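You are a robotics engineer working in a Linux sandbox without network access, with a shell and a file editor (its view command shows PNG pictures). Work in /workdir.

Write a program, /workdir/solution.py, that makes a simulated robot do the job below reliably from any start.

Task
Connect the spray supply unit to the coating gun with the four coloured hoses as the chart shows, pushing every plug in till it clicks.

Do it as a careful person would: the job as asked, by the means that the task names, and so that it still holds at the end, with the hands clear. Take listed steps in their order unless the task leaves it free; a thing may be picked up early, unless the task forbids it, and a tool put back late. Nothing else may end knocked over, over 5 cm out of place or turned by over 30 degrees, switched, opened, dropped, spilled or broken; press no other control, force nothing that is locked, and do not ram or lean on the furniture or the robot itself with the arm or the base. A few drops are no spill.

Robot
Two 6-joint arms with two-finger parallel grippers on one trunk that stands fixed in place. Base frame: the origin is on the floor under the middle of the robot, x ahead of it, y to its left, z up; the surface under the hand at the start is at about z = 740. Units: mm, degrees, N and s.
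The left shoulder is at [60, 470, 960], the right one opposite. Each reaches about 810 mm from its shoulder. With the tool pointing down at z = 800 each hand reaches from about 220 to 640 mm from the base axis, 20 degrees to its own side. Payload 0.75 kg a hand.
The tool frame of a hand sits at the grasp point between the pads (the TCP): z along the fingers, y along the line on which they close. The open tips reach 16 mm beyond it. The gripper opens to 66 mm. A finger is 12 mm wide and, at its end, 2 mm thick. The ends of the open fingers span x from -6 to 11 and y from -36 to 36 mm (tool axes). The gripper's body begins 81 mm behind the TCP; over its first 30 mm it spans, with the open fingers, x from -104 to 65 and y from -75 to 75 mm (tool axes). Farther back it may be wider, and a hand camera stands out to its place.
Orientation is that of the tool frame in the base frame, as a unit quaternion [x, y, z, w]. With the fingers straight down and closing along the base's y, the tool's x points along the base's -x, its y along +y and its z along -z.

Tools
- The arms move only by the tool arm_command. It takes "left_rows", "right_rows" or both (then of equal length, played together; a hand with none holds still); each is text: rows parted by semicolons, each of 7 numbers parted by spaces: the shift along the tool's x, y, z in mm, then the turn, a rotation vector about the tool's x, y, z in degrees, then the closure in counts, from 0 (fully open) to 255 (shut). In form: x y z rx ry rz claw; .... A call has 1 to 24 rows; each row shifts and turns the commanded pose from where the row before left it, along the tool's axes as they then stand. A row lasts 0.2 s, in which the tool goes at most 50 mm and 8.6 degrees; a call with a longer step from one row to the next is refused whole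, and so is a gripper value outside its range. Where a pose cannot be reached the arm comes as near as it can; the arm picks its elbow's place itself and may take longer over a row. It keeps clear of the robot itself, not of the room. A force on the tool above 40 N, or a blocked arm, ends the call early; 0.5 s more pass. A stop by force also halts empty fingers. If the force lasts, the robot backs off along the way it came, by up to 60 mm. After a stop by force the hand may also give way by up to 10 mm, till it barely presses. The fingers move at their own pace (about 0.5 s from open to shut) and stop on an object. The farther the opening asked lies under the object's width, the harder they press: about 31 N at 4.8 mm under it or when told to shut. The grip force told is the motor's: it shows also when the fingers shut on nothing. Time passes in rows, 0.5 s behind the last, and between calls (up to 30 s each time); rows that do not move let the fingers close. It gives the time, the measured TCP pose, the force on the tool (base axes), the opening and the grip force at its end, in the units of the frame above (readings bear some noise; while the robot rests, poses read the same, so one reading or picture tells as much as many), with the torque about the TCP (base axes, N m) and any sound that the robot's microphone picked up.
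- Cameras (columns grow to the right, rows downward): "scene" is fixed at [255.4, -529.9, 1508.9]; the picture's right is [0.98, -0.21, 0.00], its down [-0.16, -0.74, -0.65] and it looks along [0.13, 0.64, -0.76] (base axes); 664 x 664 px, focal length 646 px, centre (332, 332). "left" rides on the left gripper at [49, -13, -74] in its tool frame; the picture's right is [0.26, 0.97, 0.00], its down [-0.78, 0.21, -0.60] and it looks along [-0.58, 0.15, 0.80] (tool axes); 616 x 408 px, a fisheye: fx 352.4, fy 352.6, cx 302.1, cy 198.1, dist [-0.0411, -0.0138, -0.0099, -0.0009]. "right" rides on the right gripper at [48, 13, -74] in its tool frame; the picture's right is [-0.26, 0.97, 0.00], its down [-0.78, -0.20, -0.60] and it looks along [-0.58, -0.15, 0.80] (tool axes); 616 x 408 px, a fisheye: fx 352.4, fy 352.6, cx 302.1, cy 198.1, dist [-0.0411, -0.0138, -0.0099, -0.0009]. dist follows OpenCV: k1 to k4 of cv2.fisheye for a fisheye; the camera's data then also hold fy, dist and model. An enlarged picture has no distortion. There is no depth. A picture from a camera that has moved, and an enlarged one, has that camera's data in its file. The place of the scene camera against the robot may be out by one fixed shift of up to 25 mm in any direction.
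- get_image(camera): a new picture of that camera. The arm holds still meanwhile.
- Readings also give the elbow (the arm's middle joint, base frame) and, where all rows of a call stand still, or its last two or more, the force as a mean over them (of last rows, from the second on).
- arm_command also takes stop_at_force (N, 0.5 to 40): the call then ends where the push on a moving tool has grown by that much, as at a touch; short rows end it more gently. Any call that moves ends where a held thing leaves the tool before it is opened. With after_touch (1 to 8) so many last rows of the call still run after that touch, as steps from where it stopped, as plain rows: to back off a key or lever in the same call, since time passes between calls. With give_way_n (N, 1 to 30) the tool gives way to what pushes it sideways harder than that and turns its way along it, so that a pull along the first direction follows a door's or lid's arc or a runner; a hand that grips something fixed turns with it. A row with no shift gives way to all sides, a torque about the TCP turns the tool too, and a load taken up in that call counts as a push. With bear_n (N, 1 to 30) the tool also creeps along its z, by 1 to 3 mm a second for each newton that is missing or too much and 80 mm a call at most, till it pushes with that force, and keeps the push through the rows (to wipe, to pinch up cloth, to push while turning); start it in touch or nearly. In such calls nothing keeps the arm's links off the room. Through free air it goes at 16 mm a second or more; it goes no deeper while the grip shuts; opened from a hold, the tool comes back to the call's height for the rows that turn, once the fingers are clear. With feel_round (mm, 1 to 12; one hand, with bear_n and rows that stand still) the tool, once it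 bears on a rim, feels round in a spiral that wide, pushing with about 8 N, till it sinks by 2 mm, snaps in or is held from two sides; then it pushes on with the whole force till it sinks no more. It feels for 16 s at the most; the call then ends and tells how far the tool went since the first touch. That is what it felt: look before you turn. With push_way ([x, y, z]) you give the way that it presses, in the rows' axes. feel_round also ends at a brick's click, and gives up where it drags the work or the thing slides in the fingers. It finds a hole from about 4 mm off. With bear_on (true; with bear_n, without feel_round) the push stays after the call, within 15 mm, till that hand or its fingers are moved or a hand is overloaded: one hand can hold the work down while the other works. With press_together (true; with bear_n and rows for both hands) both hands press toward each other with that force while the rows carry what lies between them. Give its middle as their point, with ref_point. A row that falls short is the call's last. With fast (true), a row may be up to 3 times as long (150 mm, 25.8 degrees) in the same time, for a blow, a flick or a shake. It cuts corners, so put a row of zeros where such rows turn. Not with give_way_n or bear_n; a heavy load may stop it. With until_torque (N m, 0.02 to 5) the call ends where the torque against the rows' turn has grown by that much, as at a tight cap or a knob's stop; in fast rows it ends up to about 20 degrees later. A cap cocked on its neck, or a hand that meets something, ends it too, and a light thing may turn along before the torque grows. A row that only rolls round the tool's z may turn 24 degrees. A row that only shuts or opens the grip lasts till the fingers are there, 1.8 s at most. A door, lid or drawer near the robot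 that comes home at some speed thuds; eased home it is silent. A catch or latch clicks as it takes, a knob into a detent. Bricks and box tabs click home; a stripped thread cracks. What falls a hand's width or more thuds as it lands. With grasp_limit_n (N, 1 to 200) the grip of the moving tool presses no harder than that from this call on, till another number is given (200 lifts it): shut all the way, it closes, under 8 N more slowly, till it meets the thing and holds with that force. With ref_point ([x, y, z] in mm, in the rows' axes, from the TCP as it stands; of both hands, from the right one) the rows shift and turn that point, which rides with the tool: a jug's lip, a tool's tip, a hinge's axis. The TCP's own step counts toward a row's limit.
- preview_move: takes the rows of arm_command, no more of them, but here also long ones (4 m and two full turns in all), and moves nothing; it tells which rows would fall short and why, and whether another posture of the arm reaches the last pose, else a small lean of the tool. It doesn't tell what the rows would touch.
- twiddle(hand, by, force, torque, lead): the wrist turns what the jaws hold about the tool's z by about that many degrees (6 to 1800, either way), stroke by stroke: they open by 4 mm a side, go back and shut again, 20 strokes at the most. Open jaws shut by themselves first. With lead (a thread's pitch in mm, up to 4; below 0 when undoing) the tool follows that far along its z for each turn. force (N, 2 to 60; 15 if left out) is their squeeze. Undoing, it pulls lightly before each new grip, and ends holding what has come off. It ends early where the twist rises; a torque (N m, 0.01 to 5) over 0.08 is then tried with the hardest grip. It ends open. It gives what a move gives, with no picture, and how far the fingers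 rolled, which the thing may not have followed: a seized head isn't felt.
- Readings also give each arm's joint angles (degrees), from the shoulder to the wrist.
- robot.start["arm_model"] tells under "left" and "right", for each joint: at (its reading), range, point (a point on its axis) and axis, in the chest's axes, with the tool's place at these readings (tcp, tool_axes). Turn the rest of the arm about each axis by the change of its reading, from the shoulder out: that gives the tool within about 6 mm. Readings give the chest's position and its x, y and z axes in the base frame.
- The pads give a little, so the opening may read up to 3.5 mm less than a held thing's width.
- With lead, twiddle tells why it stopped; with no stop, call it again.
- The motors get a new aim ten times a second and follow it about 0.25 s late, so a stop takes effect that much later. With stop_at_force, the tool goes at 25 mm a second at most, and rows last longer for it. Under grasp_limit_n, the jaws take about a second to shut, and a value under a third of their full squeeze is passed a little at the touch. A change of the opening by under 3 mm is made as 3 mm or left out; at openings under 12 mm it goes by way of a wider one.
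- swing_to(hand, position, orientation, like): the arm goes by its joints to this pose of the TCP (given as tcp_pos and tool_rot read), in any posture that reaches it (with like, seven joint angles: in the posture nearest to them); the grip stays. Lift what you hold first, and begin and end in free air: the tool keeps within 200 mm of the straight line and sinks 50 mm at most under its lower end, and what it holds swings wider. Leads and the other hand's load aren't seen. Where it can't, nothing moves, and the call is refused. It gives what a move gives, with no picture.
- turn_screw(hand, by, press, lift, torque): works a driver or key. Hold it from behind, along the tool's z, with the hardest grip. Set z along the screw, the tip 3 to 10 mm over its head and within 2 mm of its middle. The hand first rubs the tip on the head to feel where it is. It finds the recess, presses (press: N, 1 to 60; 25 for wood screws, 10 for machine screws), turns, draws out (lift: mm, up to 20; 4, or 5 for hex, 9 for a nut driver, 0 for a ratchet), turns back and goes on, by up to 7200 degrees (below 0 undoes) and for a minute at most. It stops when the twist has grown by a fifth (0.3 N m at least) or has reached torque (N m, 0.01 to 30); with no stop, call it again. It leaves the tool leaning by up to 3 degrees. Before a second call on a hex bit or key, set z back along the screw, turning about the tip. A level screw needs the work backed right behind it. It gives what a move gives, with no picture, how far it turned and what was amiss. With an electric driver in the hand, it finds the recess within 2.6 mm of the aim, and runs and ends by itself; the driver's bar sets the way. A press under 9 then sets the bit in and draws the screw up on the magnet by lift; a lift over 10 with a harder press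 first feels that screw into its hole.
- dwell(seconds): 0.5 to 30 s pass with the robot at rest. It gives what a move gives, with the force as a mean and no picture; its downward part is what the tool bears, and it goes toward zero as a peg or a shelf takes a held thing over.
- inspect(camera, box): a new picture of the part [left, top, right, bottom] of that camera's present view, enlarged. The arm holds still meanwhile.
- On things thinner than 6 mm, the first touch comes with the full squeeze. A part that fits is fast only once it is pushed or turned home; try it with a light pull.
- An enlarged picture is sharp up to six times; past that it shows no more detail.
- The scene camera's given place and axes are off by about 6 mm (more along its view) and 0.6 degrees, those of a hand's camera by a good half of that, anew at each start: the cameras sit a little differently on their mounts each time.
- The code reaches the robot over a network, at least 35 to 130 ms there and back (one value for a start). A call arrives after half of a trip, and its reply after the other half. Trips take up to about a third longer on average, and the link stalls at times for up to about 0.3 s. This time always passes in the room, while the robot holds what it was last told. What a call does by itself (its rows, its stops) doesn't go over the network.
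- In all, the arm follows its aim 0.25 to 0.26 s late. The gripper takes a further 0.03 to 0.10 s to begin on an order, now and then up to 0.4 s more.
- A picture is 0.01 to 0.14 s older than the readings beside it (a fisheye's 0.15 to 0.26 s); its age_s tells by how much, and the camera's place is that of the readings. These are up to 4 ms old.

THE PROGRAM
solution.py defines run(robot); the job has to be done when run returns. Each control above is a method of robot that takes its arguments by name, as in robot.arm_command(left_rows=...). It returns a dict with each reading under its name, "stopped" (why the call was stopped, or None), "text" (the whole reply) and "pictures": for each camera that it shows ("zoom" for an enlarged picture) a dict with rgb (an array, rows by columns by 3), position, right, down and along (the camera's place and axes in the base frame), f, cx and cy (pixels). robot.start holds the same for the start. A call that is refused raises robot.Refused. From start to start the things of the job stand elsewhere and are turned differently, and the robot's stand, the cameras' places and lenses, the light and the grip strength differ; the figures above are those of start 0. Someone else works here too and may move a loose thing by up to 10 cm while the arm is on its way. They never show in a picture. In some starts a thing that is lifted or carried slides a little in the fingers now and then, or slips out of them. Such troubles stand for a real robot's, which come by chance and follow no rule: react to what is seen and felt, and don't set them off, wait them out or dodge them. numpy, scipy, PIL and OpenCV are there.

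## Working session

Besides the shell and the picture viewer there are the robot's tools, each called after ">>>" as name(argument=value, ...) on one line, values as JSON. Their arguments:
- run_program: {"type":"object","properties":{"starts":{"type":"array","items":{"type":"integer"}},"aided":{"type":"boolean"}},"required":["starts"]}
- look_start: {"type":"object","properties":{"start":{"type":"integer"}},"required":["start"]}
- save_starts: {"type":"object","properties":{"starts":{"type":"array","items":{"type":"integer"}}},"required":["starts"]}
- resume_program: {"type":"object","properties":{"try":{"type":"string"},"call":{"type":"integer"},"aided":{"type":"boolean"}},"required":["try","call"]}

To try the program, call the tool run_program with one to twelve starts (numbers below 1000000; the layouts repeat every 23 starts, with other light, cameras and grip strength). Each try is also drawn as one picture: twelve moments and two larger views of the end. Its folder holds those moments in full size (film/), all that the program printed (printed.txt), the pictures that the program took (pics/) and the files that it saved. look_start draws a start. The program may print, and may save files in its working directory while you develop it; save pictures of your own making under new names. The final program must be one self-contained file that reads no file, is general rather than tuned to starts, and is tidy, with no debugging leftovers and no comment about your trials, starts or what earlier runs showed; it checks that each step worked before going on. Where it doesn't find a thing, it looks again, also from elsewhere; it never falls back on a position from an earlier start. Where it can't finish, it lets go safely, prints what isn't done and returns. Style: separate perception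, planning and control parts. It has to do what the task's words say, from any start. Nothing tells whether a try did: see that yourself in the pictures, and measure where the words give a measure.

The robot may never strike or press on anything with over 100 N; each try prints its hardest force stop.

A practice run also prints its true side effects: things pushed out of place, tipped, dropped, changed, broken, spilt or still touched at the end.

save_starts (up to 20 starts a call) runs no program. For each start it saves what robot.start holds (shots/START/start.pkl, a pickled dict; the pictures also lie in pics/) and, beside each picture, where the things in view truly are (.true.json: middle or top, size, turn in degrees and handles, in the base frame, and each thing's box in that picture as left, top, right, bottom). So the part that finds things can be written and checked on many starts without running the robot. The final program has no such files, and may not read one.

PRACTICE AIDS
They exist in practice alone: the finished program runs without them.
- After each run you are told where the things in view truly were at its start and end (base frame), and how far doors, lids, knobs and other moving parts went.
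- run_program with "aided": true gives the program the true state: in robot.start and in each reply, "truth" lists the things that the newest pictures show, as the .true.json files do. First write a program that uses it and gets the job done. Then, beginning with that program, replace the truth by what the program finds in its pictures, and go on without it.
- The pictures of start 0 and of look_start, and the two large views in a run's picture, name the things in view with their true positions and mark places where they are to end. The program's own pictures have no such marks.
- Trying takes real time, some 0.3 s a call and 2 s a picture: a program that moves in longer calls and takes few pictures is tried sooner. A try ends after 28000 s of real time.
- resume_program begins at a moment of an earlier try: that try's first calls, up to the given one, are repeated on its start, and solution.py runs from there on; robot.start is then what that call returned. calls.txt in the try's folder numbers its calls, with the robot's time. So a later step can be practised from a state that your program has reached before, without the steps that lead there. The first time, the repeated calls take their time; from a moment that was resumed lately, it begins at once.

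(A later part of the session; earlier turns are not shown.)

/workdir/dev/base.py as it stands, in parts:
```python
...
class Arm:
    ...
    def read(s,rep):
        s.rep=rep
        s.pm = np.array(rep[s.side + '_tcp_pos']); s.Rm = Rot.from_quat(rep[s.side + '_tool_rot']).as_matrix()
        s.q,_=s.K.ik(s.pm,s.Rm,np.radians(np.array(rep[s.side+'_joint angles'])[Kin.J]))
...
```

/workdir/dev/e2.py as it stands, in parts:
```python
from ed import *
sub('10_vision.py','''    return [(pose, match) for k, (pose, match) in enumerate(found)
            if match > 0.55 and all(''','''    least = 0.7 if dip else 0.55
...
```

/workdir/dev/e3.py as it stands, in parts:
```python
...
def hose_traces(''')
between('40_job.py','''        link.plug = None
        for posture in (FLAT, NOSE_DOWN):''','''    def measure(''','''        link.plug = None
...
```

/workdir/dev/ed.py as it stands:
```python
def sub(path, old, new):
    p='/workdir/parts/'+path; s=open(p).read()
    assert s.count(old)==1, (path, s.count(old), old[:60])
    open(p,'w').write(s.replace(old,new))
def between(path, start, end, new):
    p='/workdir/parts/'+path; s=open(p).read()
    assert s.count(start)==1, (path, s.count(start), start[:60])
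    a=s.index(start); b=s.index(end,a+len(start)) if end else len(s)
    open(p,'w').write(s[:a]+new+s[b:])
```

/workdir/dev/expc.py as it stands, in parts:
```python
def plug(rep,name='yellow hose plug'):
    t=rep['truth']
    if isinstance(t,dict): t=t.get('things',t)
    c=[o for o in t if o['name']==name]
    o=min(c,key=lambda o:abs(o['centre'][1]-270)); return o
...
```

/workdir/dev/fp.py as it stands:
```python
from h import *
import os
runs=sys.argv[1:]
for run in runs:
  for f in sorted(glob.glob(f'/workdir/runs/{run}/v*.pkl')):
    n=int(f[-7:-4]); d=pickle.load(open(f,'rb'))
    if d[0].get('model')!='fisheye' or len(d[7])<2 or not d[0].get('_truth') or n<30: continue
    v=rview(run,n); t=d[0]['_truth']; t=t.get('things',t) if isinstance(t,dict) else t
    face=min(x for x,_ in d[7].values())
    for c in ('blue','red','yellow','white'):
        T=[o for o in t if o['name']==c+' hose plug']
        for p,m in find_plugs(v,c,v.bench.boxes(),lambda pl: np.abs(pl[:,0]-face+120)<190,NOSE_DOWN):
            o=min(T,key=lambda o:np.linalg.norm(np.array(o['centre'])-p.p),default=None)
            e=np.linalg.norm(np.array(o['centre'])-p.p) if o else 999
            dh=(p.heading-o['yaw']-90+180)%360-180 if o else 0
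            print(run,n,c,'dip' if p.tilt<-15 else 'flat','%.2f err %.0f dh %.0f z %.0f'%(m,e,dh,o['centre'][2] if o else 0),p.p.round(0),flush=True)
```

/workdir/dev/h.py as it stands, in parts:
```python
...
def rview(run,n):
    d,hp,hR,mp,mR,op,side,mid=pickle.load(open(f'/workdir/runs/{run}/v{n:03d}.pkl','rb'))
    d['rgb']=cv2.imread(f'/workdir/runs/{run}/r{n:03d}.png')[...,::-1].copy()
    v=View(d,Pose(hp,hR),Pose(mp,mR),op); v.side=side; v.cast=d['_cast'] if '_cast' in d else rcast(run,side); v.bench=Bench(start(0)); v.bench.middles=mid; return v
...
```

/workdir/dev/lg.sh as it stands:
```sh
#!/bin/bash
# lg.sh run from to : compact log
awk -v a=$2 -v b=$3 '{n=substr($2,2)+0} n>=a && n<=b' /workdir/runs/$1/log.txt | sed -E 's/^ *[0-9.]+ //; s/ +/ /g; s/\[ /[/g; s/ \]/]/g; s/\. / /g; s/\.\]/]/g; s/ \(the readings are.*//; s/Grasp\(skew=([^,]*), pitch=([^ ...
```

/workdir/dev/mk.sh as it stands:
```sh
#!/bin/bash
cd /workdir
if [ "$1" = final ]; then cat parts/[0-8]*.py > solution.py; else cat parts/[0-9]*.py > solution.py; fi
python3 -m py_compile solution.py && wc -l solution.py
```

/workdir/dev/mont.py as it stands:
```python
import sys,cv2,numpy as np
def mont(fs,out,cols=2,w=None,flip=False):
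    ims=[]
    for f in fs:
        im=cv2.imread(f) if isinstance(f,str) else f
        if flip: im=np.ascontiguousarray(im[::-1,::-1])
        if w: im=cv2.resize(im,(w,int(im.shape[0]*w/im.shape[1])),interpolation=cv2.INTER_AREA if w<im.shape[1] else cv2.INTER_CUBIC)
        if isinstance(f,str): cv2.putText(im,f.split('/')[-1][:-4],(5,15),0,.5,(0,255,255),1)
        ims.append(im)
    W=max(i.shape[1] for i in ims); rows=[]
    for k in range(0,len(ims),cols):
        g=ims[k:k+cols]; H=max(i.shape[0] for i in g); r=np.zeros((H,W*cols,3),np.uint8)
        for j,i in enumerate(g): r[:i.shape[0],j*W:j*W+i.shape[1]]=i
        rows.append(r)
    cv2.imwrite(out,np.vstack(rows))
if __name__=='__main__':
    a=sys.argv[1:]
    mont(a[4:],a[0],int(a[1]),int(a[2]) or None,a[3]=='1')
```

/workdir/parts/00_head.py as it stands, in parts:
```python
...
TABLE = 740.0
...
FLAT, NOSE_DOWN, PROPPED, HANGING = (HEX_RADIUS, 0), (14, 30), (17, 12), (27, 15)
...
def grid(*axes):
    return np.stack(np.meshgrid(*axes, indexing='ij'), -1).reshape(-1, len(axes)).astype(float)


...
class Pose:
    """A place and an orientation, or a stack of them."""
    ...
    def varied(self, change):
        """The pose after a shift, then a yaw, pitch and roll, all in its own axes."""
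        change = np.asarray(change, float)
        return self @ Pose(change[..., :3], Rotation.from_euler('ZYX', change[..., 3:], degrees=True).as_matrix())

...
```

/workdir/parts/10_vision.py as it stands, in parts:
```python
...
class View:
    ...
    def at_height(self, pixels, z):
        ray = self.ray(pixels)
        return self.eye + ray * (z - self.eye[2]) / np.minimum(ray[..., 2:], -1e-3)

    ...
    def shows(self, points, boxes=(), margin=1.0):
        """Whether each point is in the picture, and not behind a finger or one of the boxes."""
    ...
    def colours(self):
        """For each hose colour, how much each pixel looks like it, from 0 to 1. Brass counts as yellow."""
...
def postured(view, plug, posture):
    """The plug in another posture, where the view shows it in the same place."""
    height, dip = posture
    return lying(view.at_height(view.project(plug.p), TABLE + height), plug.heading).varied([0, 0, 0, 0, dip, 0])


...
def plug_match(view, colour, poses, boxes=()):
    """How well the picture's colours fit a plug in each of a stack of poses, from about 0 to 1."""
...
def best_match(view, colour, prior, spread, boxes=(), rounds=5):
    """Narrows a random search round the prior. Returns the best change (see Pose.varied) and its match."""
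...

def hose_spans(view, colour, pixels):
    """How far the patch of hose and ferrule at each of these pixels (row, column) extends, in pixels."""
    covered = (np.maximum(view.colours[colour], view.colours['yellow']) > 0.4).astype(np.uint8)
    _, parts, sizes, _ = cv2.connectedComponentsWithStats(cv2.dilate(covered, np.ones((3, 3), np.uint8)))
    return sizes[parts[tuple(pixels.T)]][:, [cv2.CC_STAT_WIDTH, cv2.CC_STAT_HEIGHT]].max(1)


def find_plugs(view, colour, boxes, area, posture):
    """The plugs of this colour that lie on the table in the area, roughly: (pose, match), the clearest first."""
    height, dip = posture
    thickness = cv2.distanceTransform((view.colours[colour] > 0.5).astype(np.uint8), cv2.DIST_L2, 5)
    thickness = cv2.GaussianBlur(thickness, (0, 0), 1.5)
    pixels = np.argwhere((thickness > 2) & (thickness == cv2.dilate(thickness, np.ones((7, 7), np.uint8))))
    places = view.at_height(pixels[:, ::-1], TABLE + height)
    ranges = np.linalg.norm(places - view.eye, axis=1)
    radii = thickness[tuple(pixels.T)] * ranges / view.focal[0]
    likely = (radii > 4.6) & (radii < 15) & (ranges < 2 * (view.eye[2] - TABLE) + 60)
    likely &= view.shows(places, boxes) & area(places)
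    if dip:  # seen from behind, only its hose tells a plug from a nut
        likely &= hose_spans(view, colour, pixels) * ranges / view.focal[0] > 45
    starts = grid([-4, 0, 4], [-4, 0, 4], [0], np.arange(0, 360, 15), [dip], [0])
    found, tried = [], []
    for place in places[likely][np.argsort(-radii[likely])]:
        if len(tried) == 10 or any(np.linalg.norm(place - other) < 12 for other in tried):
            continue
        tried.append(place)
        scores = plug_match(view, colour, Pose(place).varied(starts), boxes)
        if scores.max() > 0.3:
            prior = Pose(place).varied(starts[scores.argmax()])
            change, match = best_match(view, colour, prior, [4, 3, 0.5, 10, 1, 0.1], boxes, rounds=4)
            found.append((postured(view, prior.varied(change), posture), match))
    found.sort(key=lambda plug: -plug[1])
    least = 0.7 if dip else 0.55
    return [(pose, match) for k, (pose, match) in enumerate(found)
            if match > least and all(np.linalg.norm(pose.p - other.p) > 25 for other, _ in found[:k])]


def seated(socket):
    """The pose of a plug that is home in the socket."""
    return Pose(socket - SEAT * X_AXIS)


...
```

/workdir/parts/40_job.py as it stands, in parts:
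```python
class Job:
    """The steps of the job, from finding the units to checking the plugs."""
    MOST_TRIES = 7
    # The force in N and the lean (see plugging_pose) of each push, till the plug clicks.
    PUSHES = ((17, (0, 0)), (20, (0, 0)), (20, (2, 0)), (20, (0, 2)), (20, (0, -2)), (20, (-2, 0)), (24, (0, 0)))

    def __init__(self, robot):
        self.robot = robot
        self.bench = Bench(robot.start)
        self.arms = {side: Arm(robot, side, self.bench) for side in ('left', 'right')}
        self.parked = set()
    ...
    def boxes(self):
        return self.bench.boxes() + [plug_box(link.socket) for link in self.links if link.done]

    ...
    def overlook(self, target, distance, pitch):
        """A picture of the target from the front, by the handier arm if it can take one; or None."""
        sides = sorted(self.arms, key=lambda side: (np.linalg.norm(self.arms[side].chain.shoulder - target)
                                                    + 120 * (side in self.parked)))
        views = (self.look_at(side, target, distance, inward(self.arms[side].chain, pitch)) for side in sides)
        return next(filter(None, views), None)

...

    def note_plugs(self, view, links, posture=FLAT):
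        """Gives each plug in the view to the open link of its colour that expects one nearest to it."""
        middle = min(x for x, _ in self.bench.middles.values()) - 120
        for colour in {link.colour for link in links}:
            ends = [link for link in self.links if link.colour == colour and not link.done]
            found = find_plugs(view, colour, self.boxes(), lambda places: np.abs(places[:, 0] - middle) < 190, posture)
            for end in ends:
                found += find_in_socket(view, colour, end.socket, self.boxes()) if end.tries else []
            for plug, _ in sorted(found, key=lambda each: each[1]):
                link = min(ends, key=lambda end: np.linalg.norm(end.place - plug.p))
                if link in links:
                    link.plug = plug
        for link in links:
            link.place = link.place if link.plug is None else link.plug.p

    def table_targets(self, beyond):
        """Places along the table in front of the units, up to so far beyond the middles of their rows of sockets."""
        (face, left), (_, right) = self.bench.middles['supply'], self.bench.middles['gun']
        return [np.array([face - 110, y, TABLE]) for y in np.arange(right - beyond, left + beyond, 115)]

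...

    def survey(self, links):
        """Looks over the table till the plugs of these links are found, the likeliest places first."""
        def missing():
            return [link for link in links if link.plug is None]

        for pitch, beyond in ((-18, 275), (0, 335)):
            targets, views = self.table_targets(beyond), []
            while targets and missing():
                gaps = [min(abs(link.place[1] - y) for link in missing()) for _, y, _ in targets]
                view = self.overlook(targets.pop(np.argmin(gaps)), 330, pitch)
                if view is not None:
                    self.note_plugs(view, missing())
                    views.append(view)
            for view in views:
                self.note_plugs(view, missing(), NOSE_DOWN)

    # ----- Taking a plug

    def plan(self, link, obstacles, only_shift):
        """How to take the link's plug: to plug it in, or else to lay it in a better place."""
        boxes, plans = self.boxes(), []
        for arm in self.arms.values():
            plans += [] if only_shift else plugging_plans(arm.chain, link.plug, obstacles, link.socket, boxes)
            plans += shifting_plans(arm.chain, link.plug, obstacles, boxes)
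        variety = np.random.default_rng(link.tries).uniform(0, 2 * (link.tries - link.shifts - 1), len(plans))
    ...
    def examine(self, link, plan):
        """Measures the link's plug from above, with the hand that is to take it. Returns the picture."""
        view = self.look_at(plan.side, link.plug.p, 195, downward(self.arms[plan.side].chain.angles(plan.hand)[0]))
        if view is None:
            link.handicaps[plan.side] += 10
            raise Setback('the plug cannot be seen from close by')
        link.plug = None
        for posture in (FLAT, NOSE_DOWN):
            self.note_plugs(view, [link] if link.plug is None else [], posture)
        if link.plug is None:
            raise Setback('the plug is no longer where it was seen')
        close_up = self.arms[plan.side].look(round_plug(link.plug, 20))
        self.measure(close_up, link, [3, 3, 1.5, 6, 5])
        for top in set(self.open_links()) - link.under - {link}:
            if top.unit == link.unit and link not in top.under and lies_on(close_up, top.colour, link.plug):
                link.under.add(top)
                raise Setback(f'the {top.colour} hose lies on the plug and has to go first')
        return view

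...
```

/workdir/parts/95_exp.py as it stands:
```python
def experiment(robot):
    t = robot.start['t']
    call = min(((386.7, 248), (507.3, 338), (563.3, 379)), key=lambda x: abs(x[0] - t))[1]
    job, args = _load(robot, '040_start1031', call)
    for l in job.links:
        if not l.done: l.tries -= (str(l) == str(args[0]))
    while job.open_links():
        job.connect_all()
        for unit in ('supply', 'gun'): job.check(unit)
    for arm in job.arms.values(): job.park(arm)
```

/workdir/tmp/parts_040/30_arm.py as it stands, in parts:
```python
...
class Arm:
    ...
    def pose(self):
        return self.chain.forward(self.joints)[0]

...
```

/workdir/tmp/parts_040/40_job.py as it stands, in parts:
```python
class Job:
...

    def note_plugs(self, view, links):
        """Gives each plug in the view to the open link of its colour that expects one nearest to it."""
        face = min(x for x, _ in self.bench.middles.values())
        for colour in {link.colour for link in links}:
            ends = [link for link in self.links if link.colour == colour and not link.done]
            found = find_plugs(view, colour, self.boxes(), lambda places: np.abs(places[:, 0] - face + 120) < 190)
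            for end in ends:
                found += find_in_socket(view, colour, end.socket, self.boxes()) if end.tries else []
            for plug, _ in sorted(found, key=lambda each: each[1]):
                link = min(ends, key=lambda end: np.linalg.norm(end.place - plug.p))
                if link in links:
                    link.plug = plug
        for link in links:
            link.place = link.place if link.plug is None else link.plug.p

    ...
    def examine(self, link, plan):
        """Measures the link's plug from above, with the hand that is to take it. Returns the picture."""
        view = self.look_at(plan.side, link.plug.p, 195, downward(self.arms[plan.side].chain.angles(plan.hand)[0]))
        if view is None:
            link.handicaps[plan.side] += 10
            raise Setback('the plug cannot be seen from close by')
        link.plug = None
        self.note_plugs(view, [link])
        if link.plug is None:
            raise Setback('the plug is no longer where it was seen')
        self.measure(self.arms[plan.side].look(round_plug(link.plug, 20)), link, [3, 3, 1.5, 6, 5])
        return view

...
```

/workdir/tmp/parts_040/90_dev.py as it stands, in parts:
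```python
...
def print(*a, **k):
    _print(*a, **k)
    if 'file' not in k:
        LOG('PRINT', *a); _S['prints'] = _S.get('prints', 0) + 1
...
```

```bash
cd /workdir; W=200 dev/lg.sh 041_start1031 379 490 | grep -v " move " | head -70
```

```text
#379 CONNECT blue hose to socket 1 of the supply unit 2 
#394 found v381 blue [440.3 284.6 754] head 18 match 0.79 
#394 plan left G(-10,15,-10,-7,28) cost 11.1 True 0
#397 found v397 blue [450.1 288.4 748.5] head 10 match 0.67 
#398 fit_plug v398 blue [448.1 288.3 749.5] head 10.9 tilt -5.4 moved [-2 -0.1 1] inhand [-76.6 20.3 92.5] pitch -4.8 sup 0.22 match 0.57 
#398 fit_plug v398 blue [448.1 288.3 749.5] head 10.9 tilt -5.4 moved [-2 -0.1 1] inhand [-76.6 20.3 92.5] pitch -4.8 sup 0.22 match 0.57 
#398 fit_plug v398 blue [437.8 285.8 758.1] head 12.9 tilt -35.1 moved [-9.5 -1.5 4.1] inhand [-64.9 17.9 85.9] pitch 25.0 sup 0.75 match 0.79 
#398 fit_plug v398 blue [444.1 287.1 756.3] head 11.0 tilt -15.3 moved [-1.7 0.4 -0.7] inhand [-71.4 19.1 86.6] pitch 5.2 sup 0.25 match 0.55 
#398 fit_plug v398 blue [436.2 284.9 765.6] head 13.3 tilt -27.3 moved [-4.4 0.3 -1.4] inhand [-62 17 78.8] pitch 17.2 sup 0.27 match 0.74 
#399 plan left G(0,42,0,0,26) cost 2.1 False 64
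#401 spot (array([374.6, 345.8, 748.5]), np.float64(55.0))
#403 fit_plug v403 blue [434 286.9 756.7] head 14.2 tilt -36.5 moved [-3.8 1 -1.4] inhand [5.6 2.6 41.8] pitch 78.3 sup 0.27 match 0.40 
#403 fit_plug v403 blue [455.1 292.2 748.3] head 13.7 tilt -4.4 moved [-0.2 -0.4 -0.2] inhand [-4.9 3.1 62.6] pitch 46.2 sup 0.19 match -0.00 
#403 fit_plug v403 blue [445.7 289.1 753.5] head 16.0 tilt -29.8 moved [0.4 0.3 -0.5] inhand [-1 2.1 52.2] pitch 71.5 sup 0.33 match -0.00 
#403 fit_plug v403 blue [441.5 287.5 754.6] head 18.3 tilt -15.1 moved [1.7 0.8 -2.4] inhand [1.5 1.5 48.4] pitch 56.6 sup 0.32 match -0.00 
#403 fit_plug v403 blue [415 284.3 764.8] head 12.6 tilt -15.0 moved [-6.6 4.8 -2.2] inhand [14.5 4.3 23.1] pitch 56.7 sup 0.20 match 0.21 
#406 l grip 0 15.6
#413 l grip 26 26.0
#415 CONNECT blue hose to socket 1 of the supply unit 3 
#416 plan left G(0,22,0,-3,28) cost 0.0 True 0
#418 PRINT blue hose to socket 1 of the supply unit: the plug is no longer where it was seen
#418 CONNECT blue hose to socket 1 of the supply unit 4 
#433 found v420 blue [441 287.5 754] head 21 match 0.79 
#433 plan left G(-20,15,-10,-3,28) cost 12.5 True 0
#436 found v436 blue [450.5 292.3 748.5] head 14 match 0.56 
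#437 fit_plug v437 blue [450.1 292.6 748.6] head 16.9 tilt -4.2 moved [-0.4 0.4 0.1] inhand [-80.2 20.6 93.6] pitch -5.4 sup 0.18 match 0.60 
#437 fit_plug v437 blue [450.1 292.6 748.6] head 16.9 tilt -4.2 moved [-0.4 0.4 0.1] inhand [-80.2 20.6 93.6] pitch -5.4 sup 0.18 match 0.60 
#437 fit_plug v437 blue [440.4 289.6 756.6] head 16.0 tilt -32.9 moved [-7.2 -1.6 2.6] inhand [-69.2 17.7 87.5] pitch 23.3 sup 0.40 match 0.78 
#437 fit_plug v437 blue [444 290.6 756.5] head 15.7 tilt -19.5 moved [-2 0 -0.5] inhand [-72.8 18.6 86.9] pitch 9.8 sup 0.23 match 0.52 
#437 fit_plug v437 blue [435.1 287.8 766.8] head 16.9 tilt -26.8 moved [-5.6 -0.7 -0.2] inhand [-62.2 15.9 78.3] pitch 17.2 sup 0.30 match 0.68 
#438 plan left G(0,30,0,-7,22) cost 4.3 True 11
#438 spot (array([374.6, 332.3, 748.5]), np.float64(55.0))
#440 fit_plug v440 blue [450.9 293.4 747.6] head 15.8 tilt -0.2 moved [0.5 1.2 -0.9] inhand [-0.9 2.5 50.6] pitch 30.1 sup 0.14 match -0.00 
#440 fit_plug v440 blue [450.9 293.4 747.6] head 15.8 tilt -0.2 moved [0.5 1.2 -0.9] inhand [-0.9 2.5 50.6] pitch 30.1 sup 0.14 match -0.00 
#440 fit_plug v440 blue [444.5 291 752.7] head 19.8 tilt -32.1 moved [0.3 1.5 -1.3] inhand [2.5 1.7 42.7] pitch 61.8 sup 0.43 match -0.00 
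#440 fit_plug v440 blue [441 290 754.9] head 11.2 tilt -18.7 moved [0.2 2 -2.1] inhand [4.5 1.6 38.9] pitch 48.6 sup 0.19 match 0.17 
#440 fit_plug v440 blue [426.2 286 761.6] head 16.4 tilt -18.4 moved [-3 3 -5.4] inhand [14.4 1.3 25.5] pitch 48.3 sup 0.27 match 0.02 
#441 l grip 22 21.8
#443 PRINT blue hose to socket 1 of the supply unit: the plug is not where it was expected
#443 CONNECT blue hose to socket 1 of the supply unit 5 
#458 found v447 blue [441 288.1 754] head 22 match 0.72 
#458 plan left G(-10,15,-10,-7,28) cost 14.0 True 0
#461 found v461 blue [442.4 289.3 754] head 16 match 0.76 
#462 fit_plug v462 blue [438 288.6 758.8] head 15.8 tilt -37.6 moved [-4.5 -0.8 4.8] inhand [-65.8 16.5 84] pitch 27.6 sup 0.71 match 0.80 
#463 plan left G(-15,42,0,0,26) cost 3.9 False 55
#465 spot (array([374.6, 328.6, 748.5]), np.float64(55.0))
#467 fit_plug v467 blue [436.6 289.9 757.6] head 13.7 tilt -33.7 moved [-1.3 1.3 -1.2] inhand [10.7 2.4 44.4] pitch 73.1 sup 0.46 match -0.09 
#467 fit_plug v467 blue [458.7 293 745.9] head 15.9 tilt -1.7 moved [3 1.4 -2.6] inhand [2.3 5.1 67.9] pitch 42.3 sup 0.27 match -0.00 
#467 fit_plug v467 blue [445.7 290.1 754.4] head 13.8 tilt -29.2 moved [-0.5 0.1 0.4] inhand [6.2 2.4 52.8] pitch 69.1 sup 0.80 match -0.00 
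#467 fit_plug v467 blue [439.8 288.4 755.8] head 12.9 tilt -15.9 moved [-1.3 -0.7 -1.2] inhand [9.6 0.8 47.8] pitch 56.9 sup 0.30 match -0.00 
#467 fit_plug v467 blue [421.1 277.7 768.6] head 16.4 tilt -18.3 moved [-2.8 -8.5 1.6] inhand [14.9 -9.6 25.6] pitch 58.1 sup 0.19 match 0.29 
#470 l grip 0 13.9
#478 l grip 26 25.3
#480 CONNECT blue hose to socket 1 of the supply unit 6 
#481 plan left G(10,30,0,-3,28) cost 1.7 True 0
#483 found v483 blue [431.9 304.8 748.5] head 15 match 0.68 
#484 fit_plug v484 blue [430.9 305.6 748.8] head 19.8 tilt -2.6 moved [-1 0.8 0.3] inhand [-70 -49.8 83.2] pitch -5.7 sup 0.26 match 0.65 
#484 fit_plug v484 blue [430.9 305.6 748.8] head 19.8 tilt -2.6 moved [-1 0.8 0.3] inhand [-70 -49.8 83.2] pitch -5.7 sup 0.26 match 0.65 
#484 fit_plug v484 blue [420 300.3 757.9] head 25.3 tilt -32.6 moved [-9.5 -2.6 3.9] inhand [-58.6 -42.7 76.2] pitch 23.7 sup 0.75 match 0.91 
#484 fit_plug v484 blue [425.2 302.4 756.5] head 21.3 tilt -14.5 moved [-3 0.5 -0.5] inhand [-63.1 -46.3 76.7] pitch 6.0 sup 0.35 match 0.66 
#484 fit_plug v484 blue [420.8 298.2 766.2] head 21.0 tilt -17.9 moved [-3.2 -0.2 -0.8] inhand [-55.7 -44.3 68.2] pitch 9.5 sup 0.29 match 0.67 
#485 plan left G(-10,np.float64(5.382431487039717),-10,-7,28) cost 4.9 True 22
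#485 spot (array([374.6, 340.3, 748.5]), np.float64(55.0))
#487 fit_plug v487 blue [420.7 302.8 755.8] head 25.1 tilt -32.4 moved [0.8 2.4 -2.1] inhand [-5.3 4.5 45.6] pitch 35.2 sup 0.72 match 0.95 
```

```bash
cd /workdir; W=200 dev/lg.sh 041_start1031 403 418 | grep -v fit_plug; W=200 dev/lg.sh 041_start1031 488 520 | grep -v -E "fit_plug v5(0[5-9]|1)" | head -30; R=runs/041_start1031; python dev/mont.py tmp/m.jpg 3 560 0 $R/v397.jpg $R/v403.jpg $R/v418.jpg $R/v436.jpg $R/v467.jpg $R/v483.jpg; ls $R/film
```

```text
#404 l move [423.2 282.5 780.4] [12.9 42 0] err [0.2 0.7 0.2] [0.1 0.3 -0.2] F [-9.1 5.4 7.4] open 25.7
#405 l move [435 285.2 767] [12.9 42 0] err [-1.4 0.6 0.1] [-0.1 0.1 0.3] F [-9.5 5.4 7.7] open 25.7
#406 l grip 0 15.6
#407 l move [398.3 277.1 807.8] [13.2 41.9 -0.1] err [1.5 0.4 -2.3] [-0 0.1 0.2] F [8.9 -7.1 -10.5] open 15.6
#409 l move [360 324.9 782.7] [55 42 0] err [-1 -1.2 0.6] [-0.1 -0.2 0.1] F [3.3 -5.9 5.5] open 15.4
#410 l move [371.5 341.3 760.4] [55 42 0] err [-0.5 -2.7 4.6] [-0.1 -0.6 -0.5] F [-2.7 -8 14.3] open 15.4
#411 l move [371.5 341.3 760.4] [55 42 0] err [0.5 -1.9 2.6] [-0.2 -0.3 -0.2] F [-12.4 3.9 15.5] open 14.1
#412 l move [371.5 341.3 760.4] [55 42 0] err [1.2 -1.1 2.4] [-0.2 -0.3 -0.2] F [-6.9 0 14.8] open 14.1
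#413 l grip 26 26.0
#414 l move [345.8 305.9 810] [55.3 42 0.5] err [-2.1 -0.7 -2.2] [0.1 0 0.5] F [-1.6 4.3 -10.9] open 26.0
#415 CONNECT blue hose to socket 1 of the supply unit 3 
#416 plan left G(0,22,0,-3,28) cost 0.0 True 0
#417 l move [361.9 293.4 850] [60 -10 0] err [-0 3.6 -3.4] [0.3 0.4 -0] F [-13.1 4.7 0.7] open 66.0
#418 PRINT blue hose to socket 1 of the supply unit: the plug is no longer where it was seen
#418 CONNECT blue hose to socket 1 of the supply unit 4 
#488 l move [414.4 304.7 782.7] [15.1 5.4 -10] err [1 0.2 0.2] [-0 -0.3 -0] F [2.8 -1.6 6.8] open 27.7
#489 l move [416.7 302.3 765.9] [15.1 5.4 -10] err [0.6 -2.4 0.4] [-0.1 -0.5 -0.4] F [-10.4 5.2 6.1] open 27.7
#490 l move [416.7 302.3 765.9] [15.1 5.4 -10] err [-0.1 -0.4 0] [-0.3 0.2 0.6] F [-11.1 3.4 2.8] open 27.7
#491 l grip 19.0 19.1
#492 l move [416.8 302.1 765] [15.1 5.4 -10] err [-0.8 -0.2 -0.1] [0.1 0.2 -0.2] F [4.7 -0.8 6.2] open 19.1
#493 l grip 0 13.9
#494 l move [408.4 309 818.3] [14.8 5.5 -10.1] err [-2.9 -0.5 1.3] [0.1 0.3 0.2] F [13.1 -6.6 -6.9] open 13.9
#496 fit_plug v496 blue [413.9 309.4 807.4] head 13.5 tilt -14.9 moved [5.1 1.6 -0.1] inhand [-7 0.2 13.4] pitch 20.3 sup 0.77 match 0.83 
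#497 l move [392.2 261.8 799.9] [-0.9 22.3 0] err [0.7 0.1 0.2] [-0 -0.1 0] F [3 0.5 5.9] open 13.9
#498 fit_plug v498 blue [404.9 262 789.9] head -0.0 tilt 1.9 moved [0 0 -0] inhand [-7 0.2 13.5] pitch 20.5 sup 0.78 match 0.91 
#498 fit_ring v498 [455.1 270.2 791.1] guess [459.6 272.3 789.5] sup 0.74
#499 l move [404.7 270.2 800.5] [-1 22.5 0.1] err [0.9 0.8 0.8] [-0.3 -0.2 0.1] F [-9 6 5.2] open 13.9
#500 fit_plug v500 blue [417.4 271.1 791.3] head 0.1 tilt 2.3 moved [0.1 0 0] inhand [-7.1 0.2 13.5] pitch 20.3 sup 0.79 match 0.85 
#500 PUSH socket [455.3 270.8 791.3] sup 0.78 vs bench [-4.3 0.5 0.8] roll -0 grip [-11.4 -0.1 10.2] [-0.9 20.3 0.3]
#501 l move [417.8 270.8 801.5] [-0.9 22.3 0] err [1 -0.1 0] [0 -0.1 0] F [-11.2 7.4 2.9] open 13.9
#502 l move [426.3 270.8 801.5] [-0.9 22.3 0] err [-2.1 0 -0.7] [0.2 0.1 0.2] F [-16.5 10.2 6] open 13.9
#503 ['heard: snap'] stopped in row 4 (left hand): force at 40 N
#503 l push 17 off [0.2 -0 1.2] [0.4 0.4 0.8] dq [-0 4 -10 7 13 -2] F [0.2 -0.8 0.8] ['snap'] stopped in row 4 (left hand): force at 40 N
#504 l grip 26 25.7
#505 l move [407 270.2 866.7] [-0.3 22.1 0.2] err [1.5 -1.3 9.1] [-1 -1 -0.6] F [12.4 -9.3 -5.4] open 25.7
#507 l move [337.1 174.7 941.7] [0 -0 0] err [-1.4 -1.1 -0.9] [0.1 0.2 -0.2] F [-10.3 12.2 -4.6] open 65.8
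#509 stand_out blue 1.3
#510 stand_out yellow 1.9
#511 stand_out red 2.2
#512 stand_out white 1.7
#513 l move [287.3 -69.2 883.2] [0 24 0] err [-2.4 -0.2 -4.9] [0.6 0.3 0.2] F [-5.8 27.6 -0.4] open 65.8
#515 stand_out blue -1.8
#516 stand_out yellow -1.5
#517 stand_out red -2.6
#518 stand_out white -2.1
00_0s.png
01_26s.png
02_74s.png
03_106s.png
04_139s.png
05_196s.png
06_247s.png
07_341s.png
08_422s.png
09_522s.png
10_721s.png
11_792s.png
```

View /workdir/tmp/m.jpg

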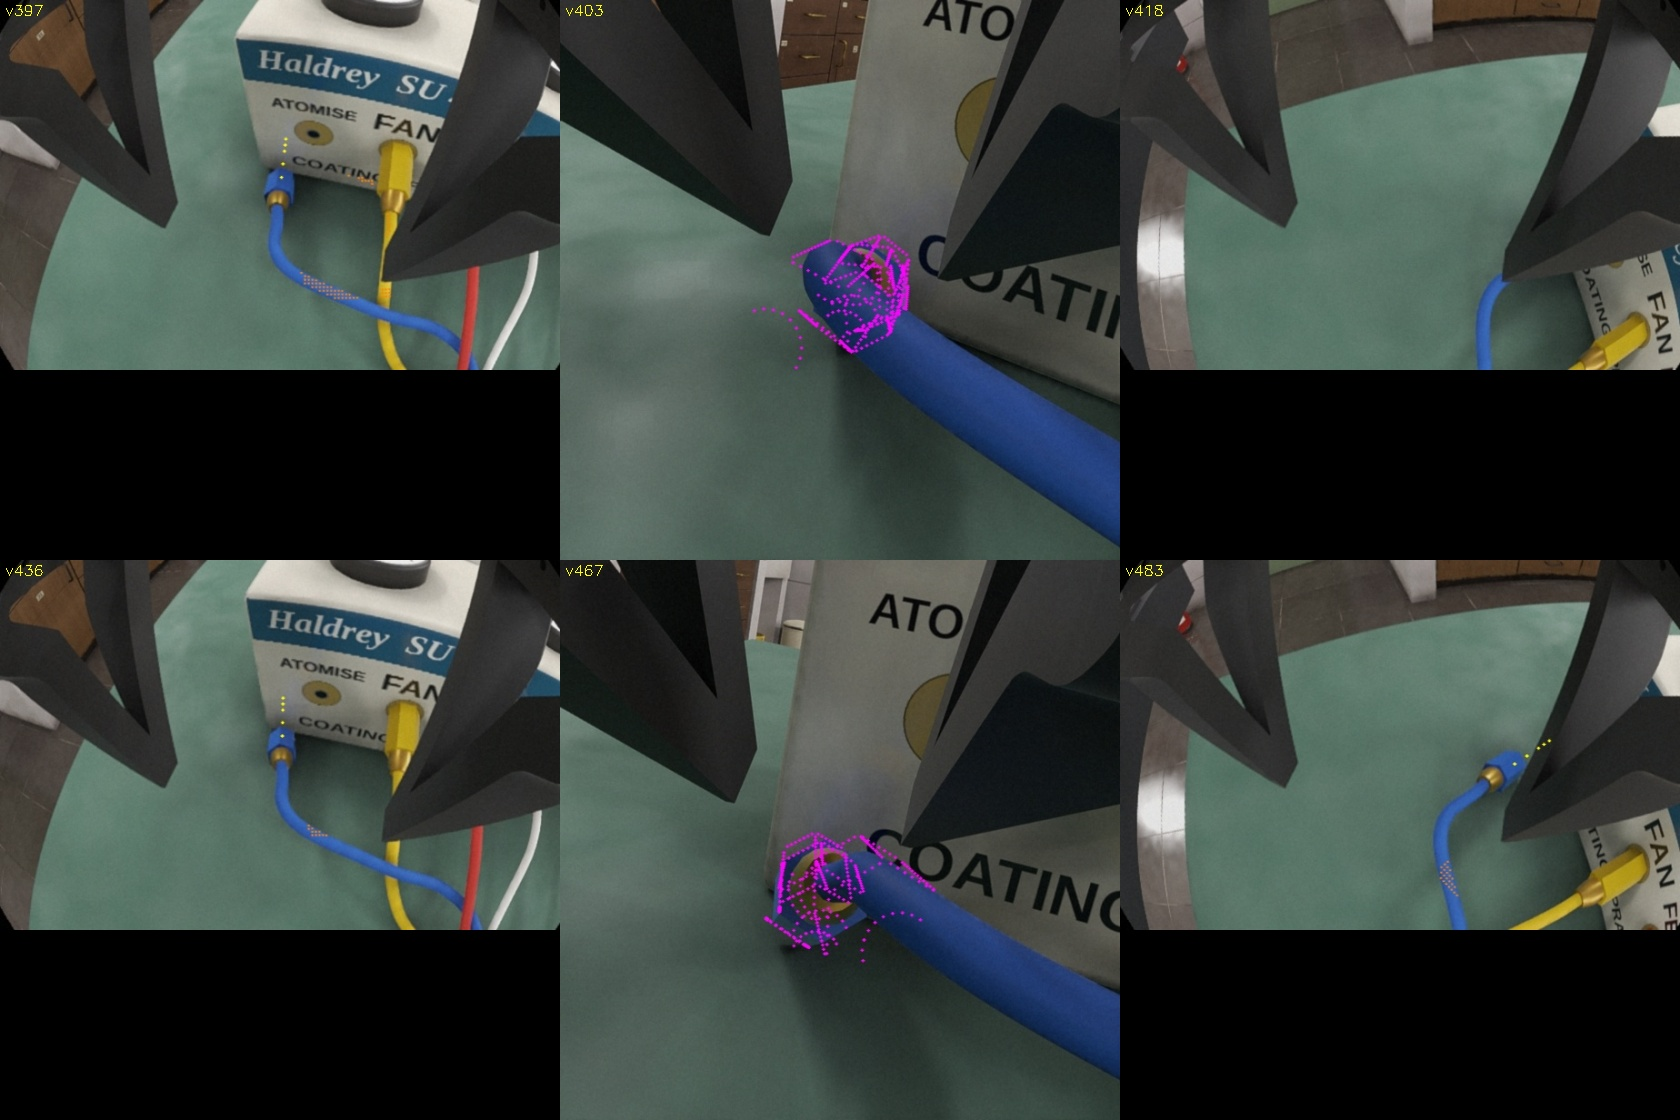

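```bash
cd /workdir/dev; cat > e4.py <<'E'
from ed import *
between('10_vision.py','''def find_plugs(''','''def seated(''','''def plug_places(view, colour, height):
    """Where the colour shows as thick as a plug at this height, the thickest first, and how far it extends there."""
    thickness = cv2.distanceTransform((view.colours[colour] > 0.5).astype(np.uint8), cv2.DIST_L2, 5)
    thickness = cv2.GaussianBlur(thickness, (0, 0), 1.5)
    rows, columns = np.nonzero((thickness > 2) & (thickness == cv2.dilate(thickness, np.ones((7, 7), np.uint8))))
    places = view.at_height(np.c_[columns, rows], TABLE + height)
    ranges = np.linalg.norm(places - view.eye, axis=1)
    radii = thickness[rows, columns] * ranges / view.focal[0]
    with_brass = (np.maximum(view.colours[colour], view.colours['yellow']) > 0.4).astype(np.uint8)
    _, parts, sizes, _ = cv2.connectedComponentsWithStats(cv2.dilate(with_brass, np.ones((3, 3), np.uint8)))
    spans = sizes[parts[rows, columns]][:, [cv2.CC_STAT_WIDTH, cv2.CC_STAT_HEIGHT]].max(1) * ranges / view.focal[0]
    likely = (radii > 4.6) & (radii < 15) & (ranges < 2 * (view.eye[2] - TABLE) + 60)
    order = np.argsort(-radii[likely])
    return places[likely][order], spans[likely][order]


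def find_plugs(view, colour, boxes, area):
    """The plugs of this colour that lie on the table in the area, roughly: (pose, match), the clearest first."""
    found = []
    # Few plugs stand nose down, and only its hose tells such a one from a nut.
    for (height, dip), doubt, shortest in ((FLAT, 0, 0), (NOSE_DOWN, 0.15, 45)):
        places, spans = plug_places(view, colour, height)
        starts = grid([-4, 0, 4], [-4, 0, 4], [0], np.arange(0, 360, 15), [dip], [0])
        tried = []
        for place in places[view.shows(places, boxes) & area(places) & (spans > shortest)]:
            if len(tried) == 10 or any(np.linalg.norm(place - other) < 12 for other in tried):
                continue
            tried.append(place)
            scores = plug_match(view, colour, Pose(place).varied(starts), boxes) - doubt
            if scores.max() > 0.3:
                prior = Pose(place).varied(starts[scores.argmax()])
                change, match = best_match(view, colour, prior, [4, 3, 0.5, 10, 1, 0.1], boxes, rounds=4)
                found.append((postured(view, prior.varied(change), (height, dip)), match - doubt))
    found.sort(key=lambda plug: -plug[1])
    return [(pose, match) for k, (pose, match) in enumerate(found)
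            if match > 0.55 and all(np.linalg.norm(pose.p - other.p) > 25 for other, _ in found[:k])]


''')
sub('10_vision.py','''def hose_spans(view, colour, pixels):
    """How far the patch of hose and ferrule at each of these pixels (row, column) extends, in pixels."""
    covered = (np.maximum(view.colours[colour], view.colours['yellow']) > 0.4).astype(np.uint8)
    _, parts, sizes, _ = cv2.connectedComponentsWithStats(cv2.dilate(covered, np.ones((3, 3), np.uint8)))
    return sizes[parts[tuple(pixels.T)]][:, [cv2.CC_STAT_WIDTH, cv2.CC_STAT_HEIGHT]].max(1)


''','')
sub('40_job.py','''    def note_plugs(self, view, links, posture=FLAT):''','''    def note_plugs(self, view, links):''')
sub('40_job.py','''< 190, posture)''','''< 190)''')
between('40_job.py','''    def survey(''','''    # ----- Taking a plug''','''    def survey(self, links):
        """Looks over the table till the plugs of these links are found, the likeliest places first."""
        for pitch, beyond in ((-18, 275), (0, 335)):
            targets = self.table_targets(beyond)
            while targets and (missing := [link for link in links if link.plug is None]):
                gaps = [min(abs(link.place[1] - y) for link in missing) for _, y, _ in targets]
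                view = self.overlook(targets.pop(np.argmin(gaps)), 330, pitch)
                if view is not None:
                    self.note_plugs(view, missing)

''')
sub('40_job.py','''        for posture in (FLAT, NOSE_DOWN):
            self.note_plugs(view, [link] if link.plug is None else [], posture)
''','''        self.note_plugs(view, [link])
''')
sub('40_job.py','MOST_TRIES = 7','MOST_TRIES = 10')
E
python e4.py; sed -i 's/,NOSE_DOWN)/)/' fp.py
python fp.py 036_start117 036_start118 036_start79 034_start112 036_start100 036_start101 036_start103 034_start114 > ../tmp/fp1.txt & python fp.py 036_start90 036_start115 034_start101 036_start104 036_start108 036_start112 036_start116 > ../tmp/fp2.txt; wait; grep -c flat ../tmp/fp?.txt;  cat ../tmp/fp?.txt | grep dip
cat > tilt3.py <<'E'
from h import *
for R,ns in (('040_start1031',(338,341,381,383,385,397)),('041_start1031',(397,420,436,447,461,483))):
  for n in ns:
    v=rview(R,n)
    print(n,[(p.p,round(p.heading),round(p.tilt),m.round(2)) for p,m in find_plugs(v,'blue',v.bench.boxes(),lambda p:True)])
E
python tilt3.py
```

```text
../tmp/fp1.txt:556
../tmp/fp2.txt:501
036_start118 39 blue dip 0.69 err 16 dh -16 z 748 [379. 242. 754.]
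034_start114 126 blue dip 0.78 err 12 dh -11 z 747 [438. 268. 754.]
034_start114 183 blue dip 0.79 err 12 dh -12 z 747 [438. 268. 754.]
036_start115 222 blue dip 0.77 err 16 dh -19 z 749 [471. 260. 754.]
338 [(array([392.3, 330. , 748.5]), 111, 0, np.float64(0.91))]
341 [(array([390.5 , 328.56, 754.  ]), 97, -30, np.float64(0.8))]
381 [(array([440.54, 284.69, 754.  ]), 19, -30, np.float64(0.65))]
383 []
385 [(array([443.89, 283.9 , 754.  ]), 10, -30, np.float64(0.62))]
397 []
397 [(array([439.15, 286.19, 754.  ]), 16, -30, np.float64(0.71))]
420 [(array([440.98, 287.49, 754.  ]), 21, -30, np.float64(0.64))]
436 [(array([441.74, 289.67, 754.  ]), 17, -30, np.float64(0.62))]
447 [(array([441.03, 288.13, 754.  ]), 22, -30, np.float64(0.57))]
461 [(array([442.44, 289.34, 754.  ]), 16, -30, np.float64(0.61))]
483 [(array([422.24, 301.3 , 754.  ]), 26, -30, np.float64(0.77))]
```

```bash
cd /workdir; rm parts/95_exp.py; dev/mk.sh; python -c "import ast;ast.parse(open('solution.py').read())"
```

```text
2060 solution.py
```

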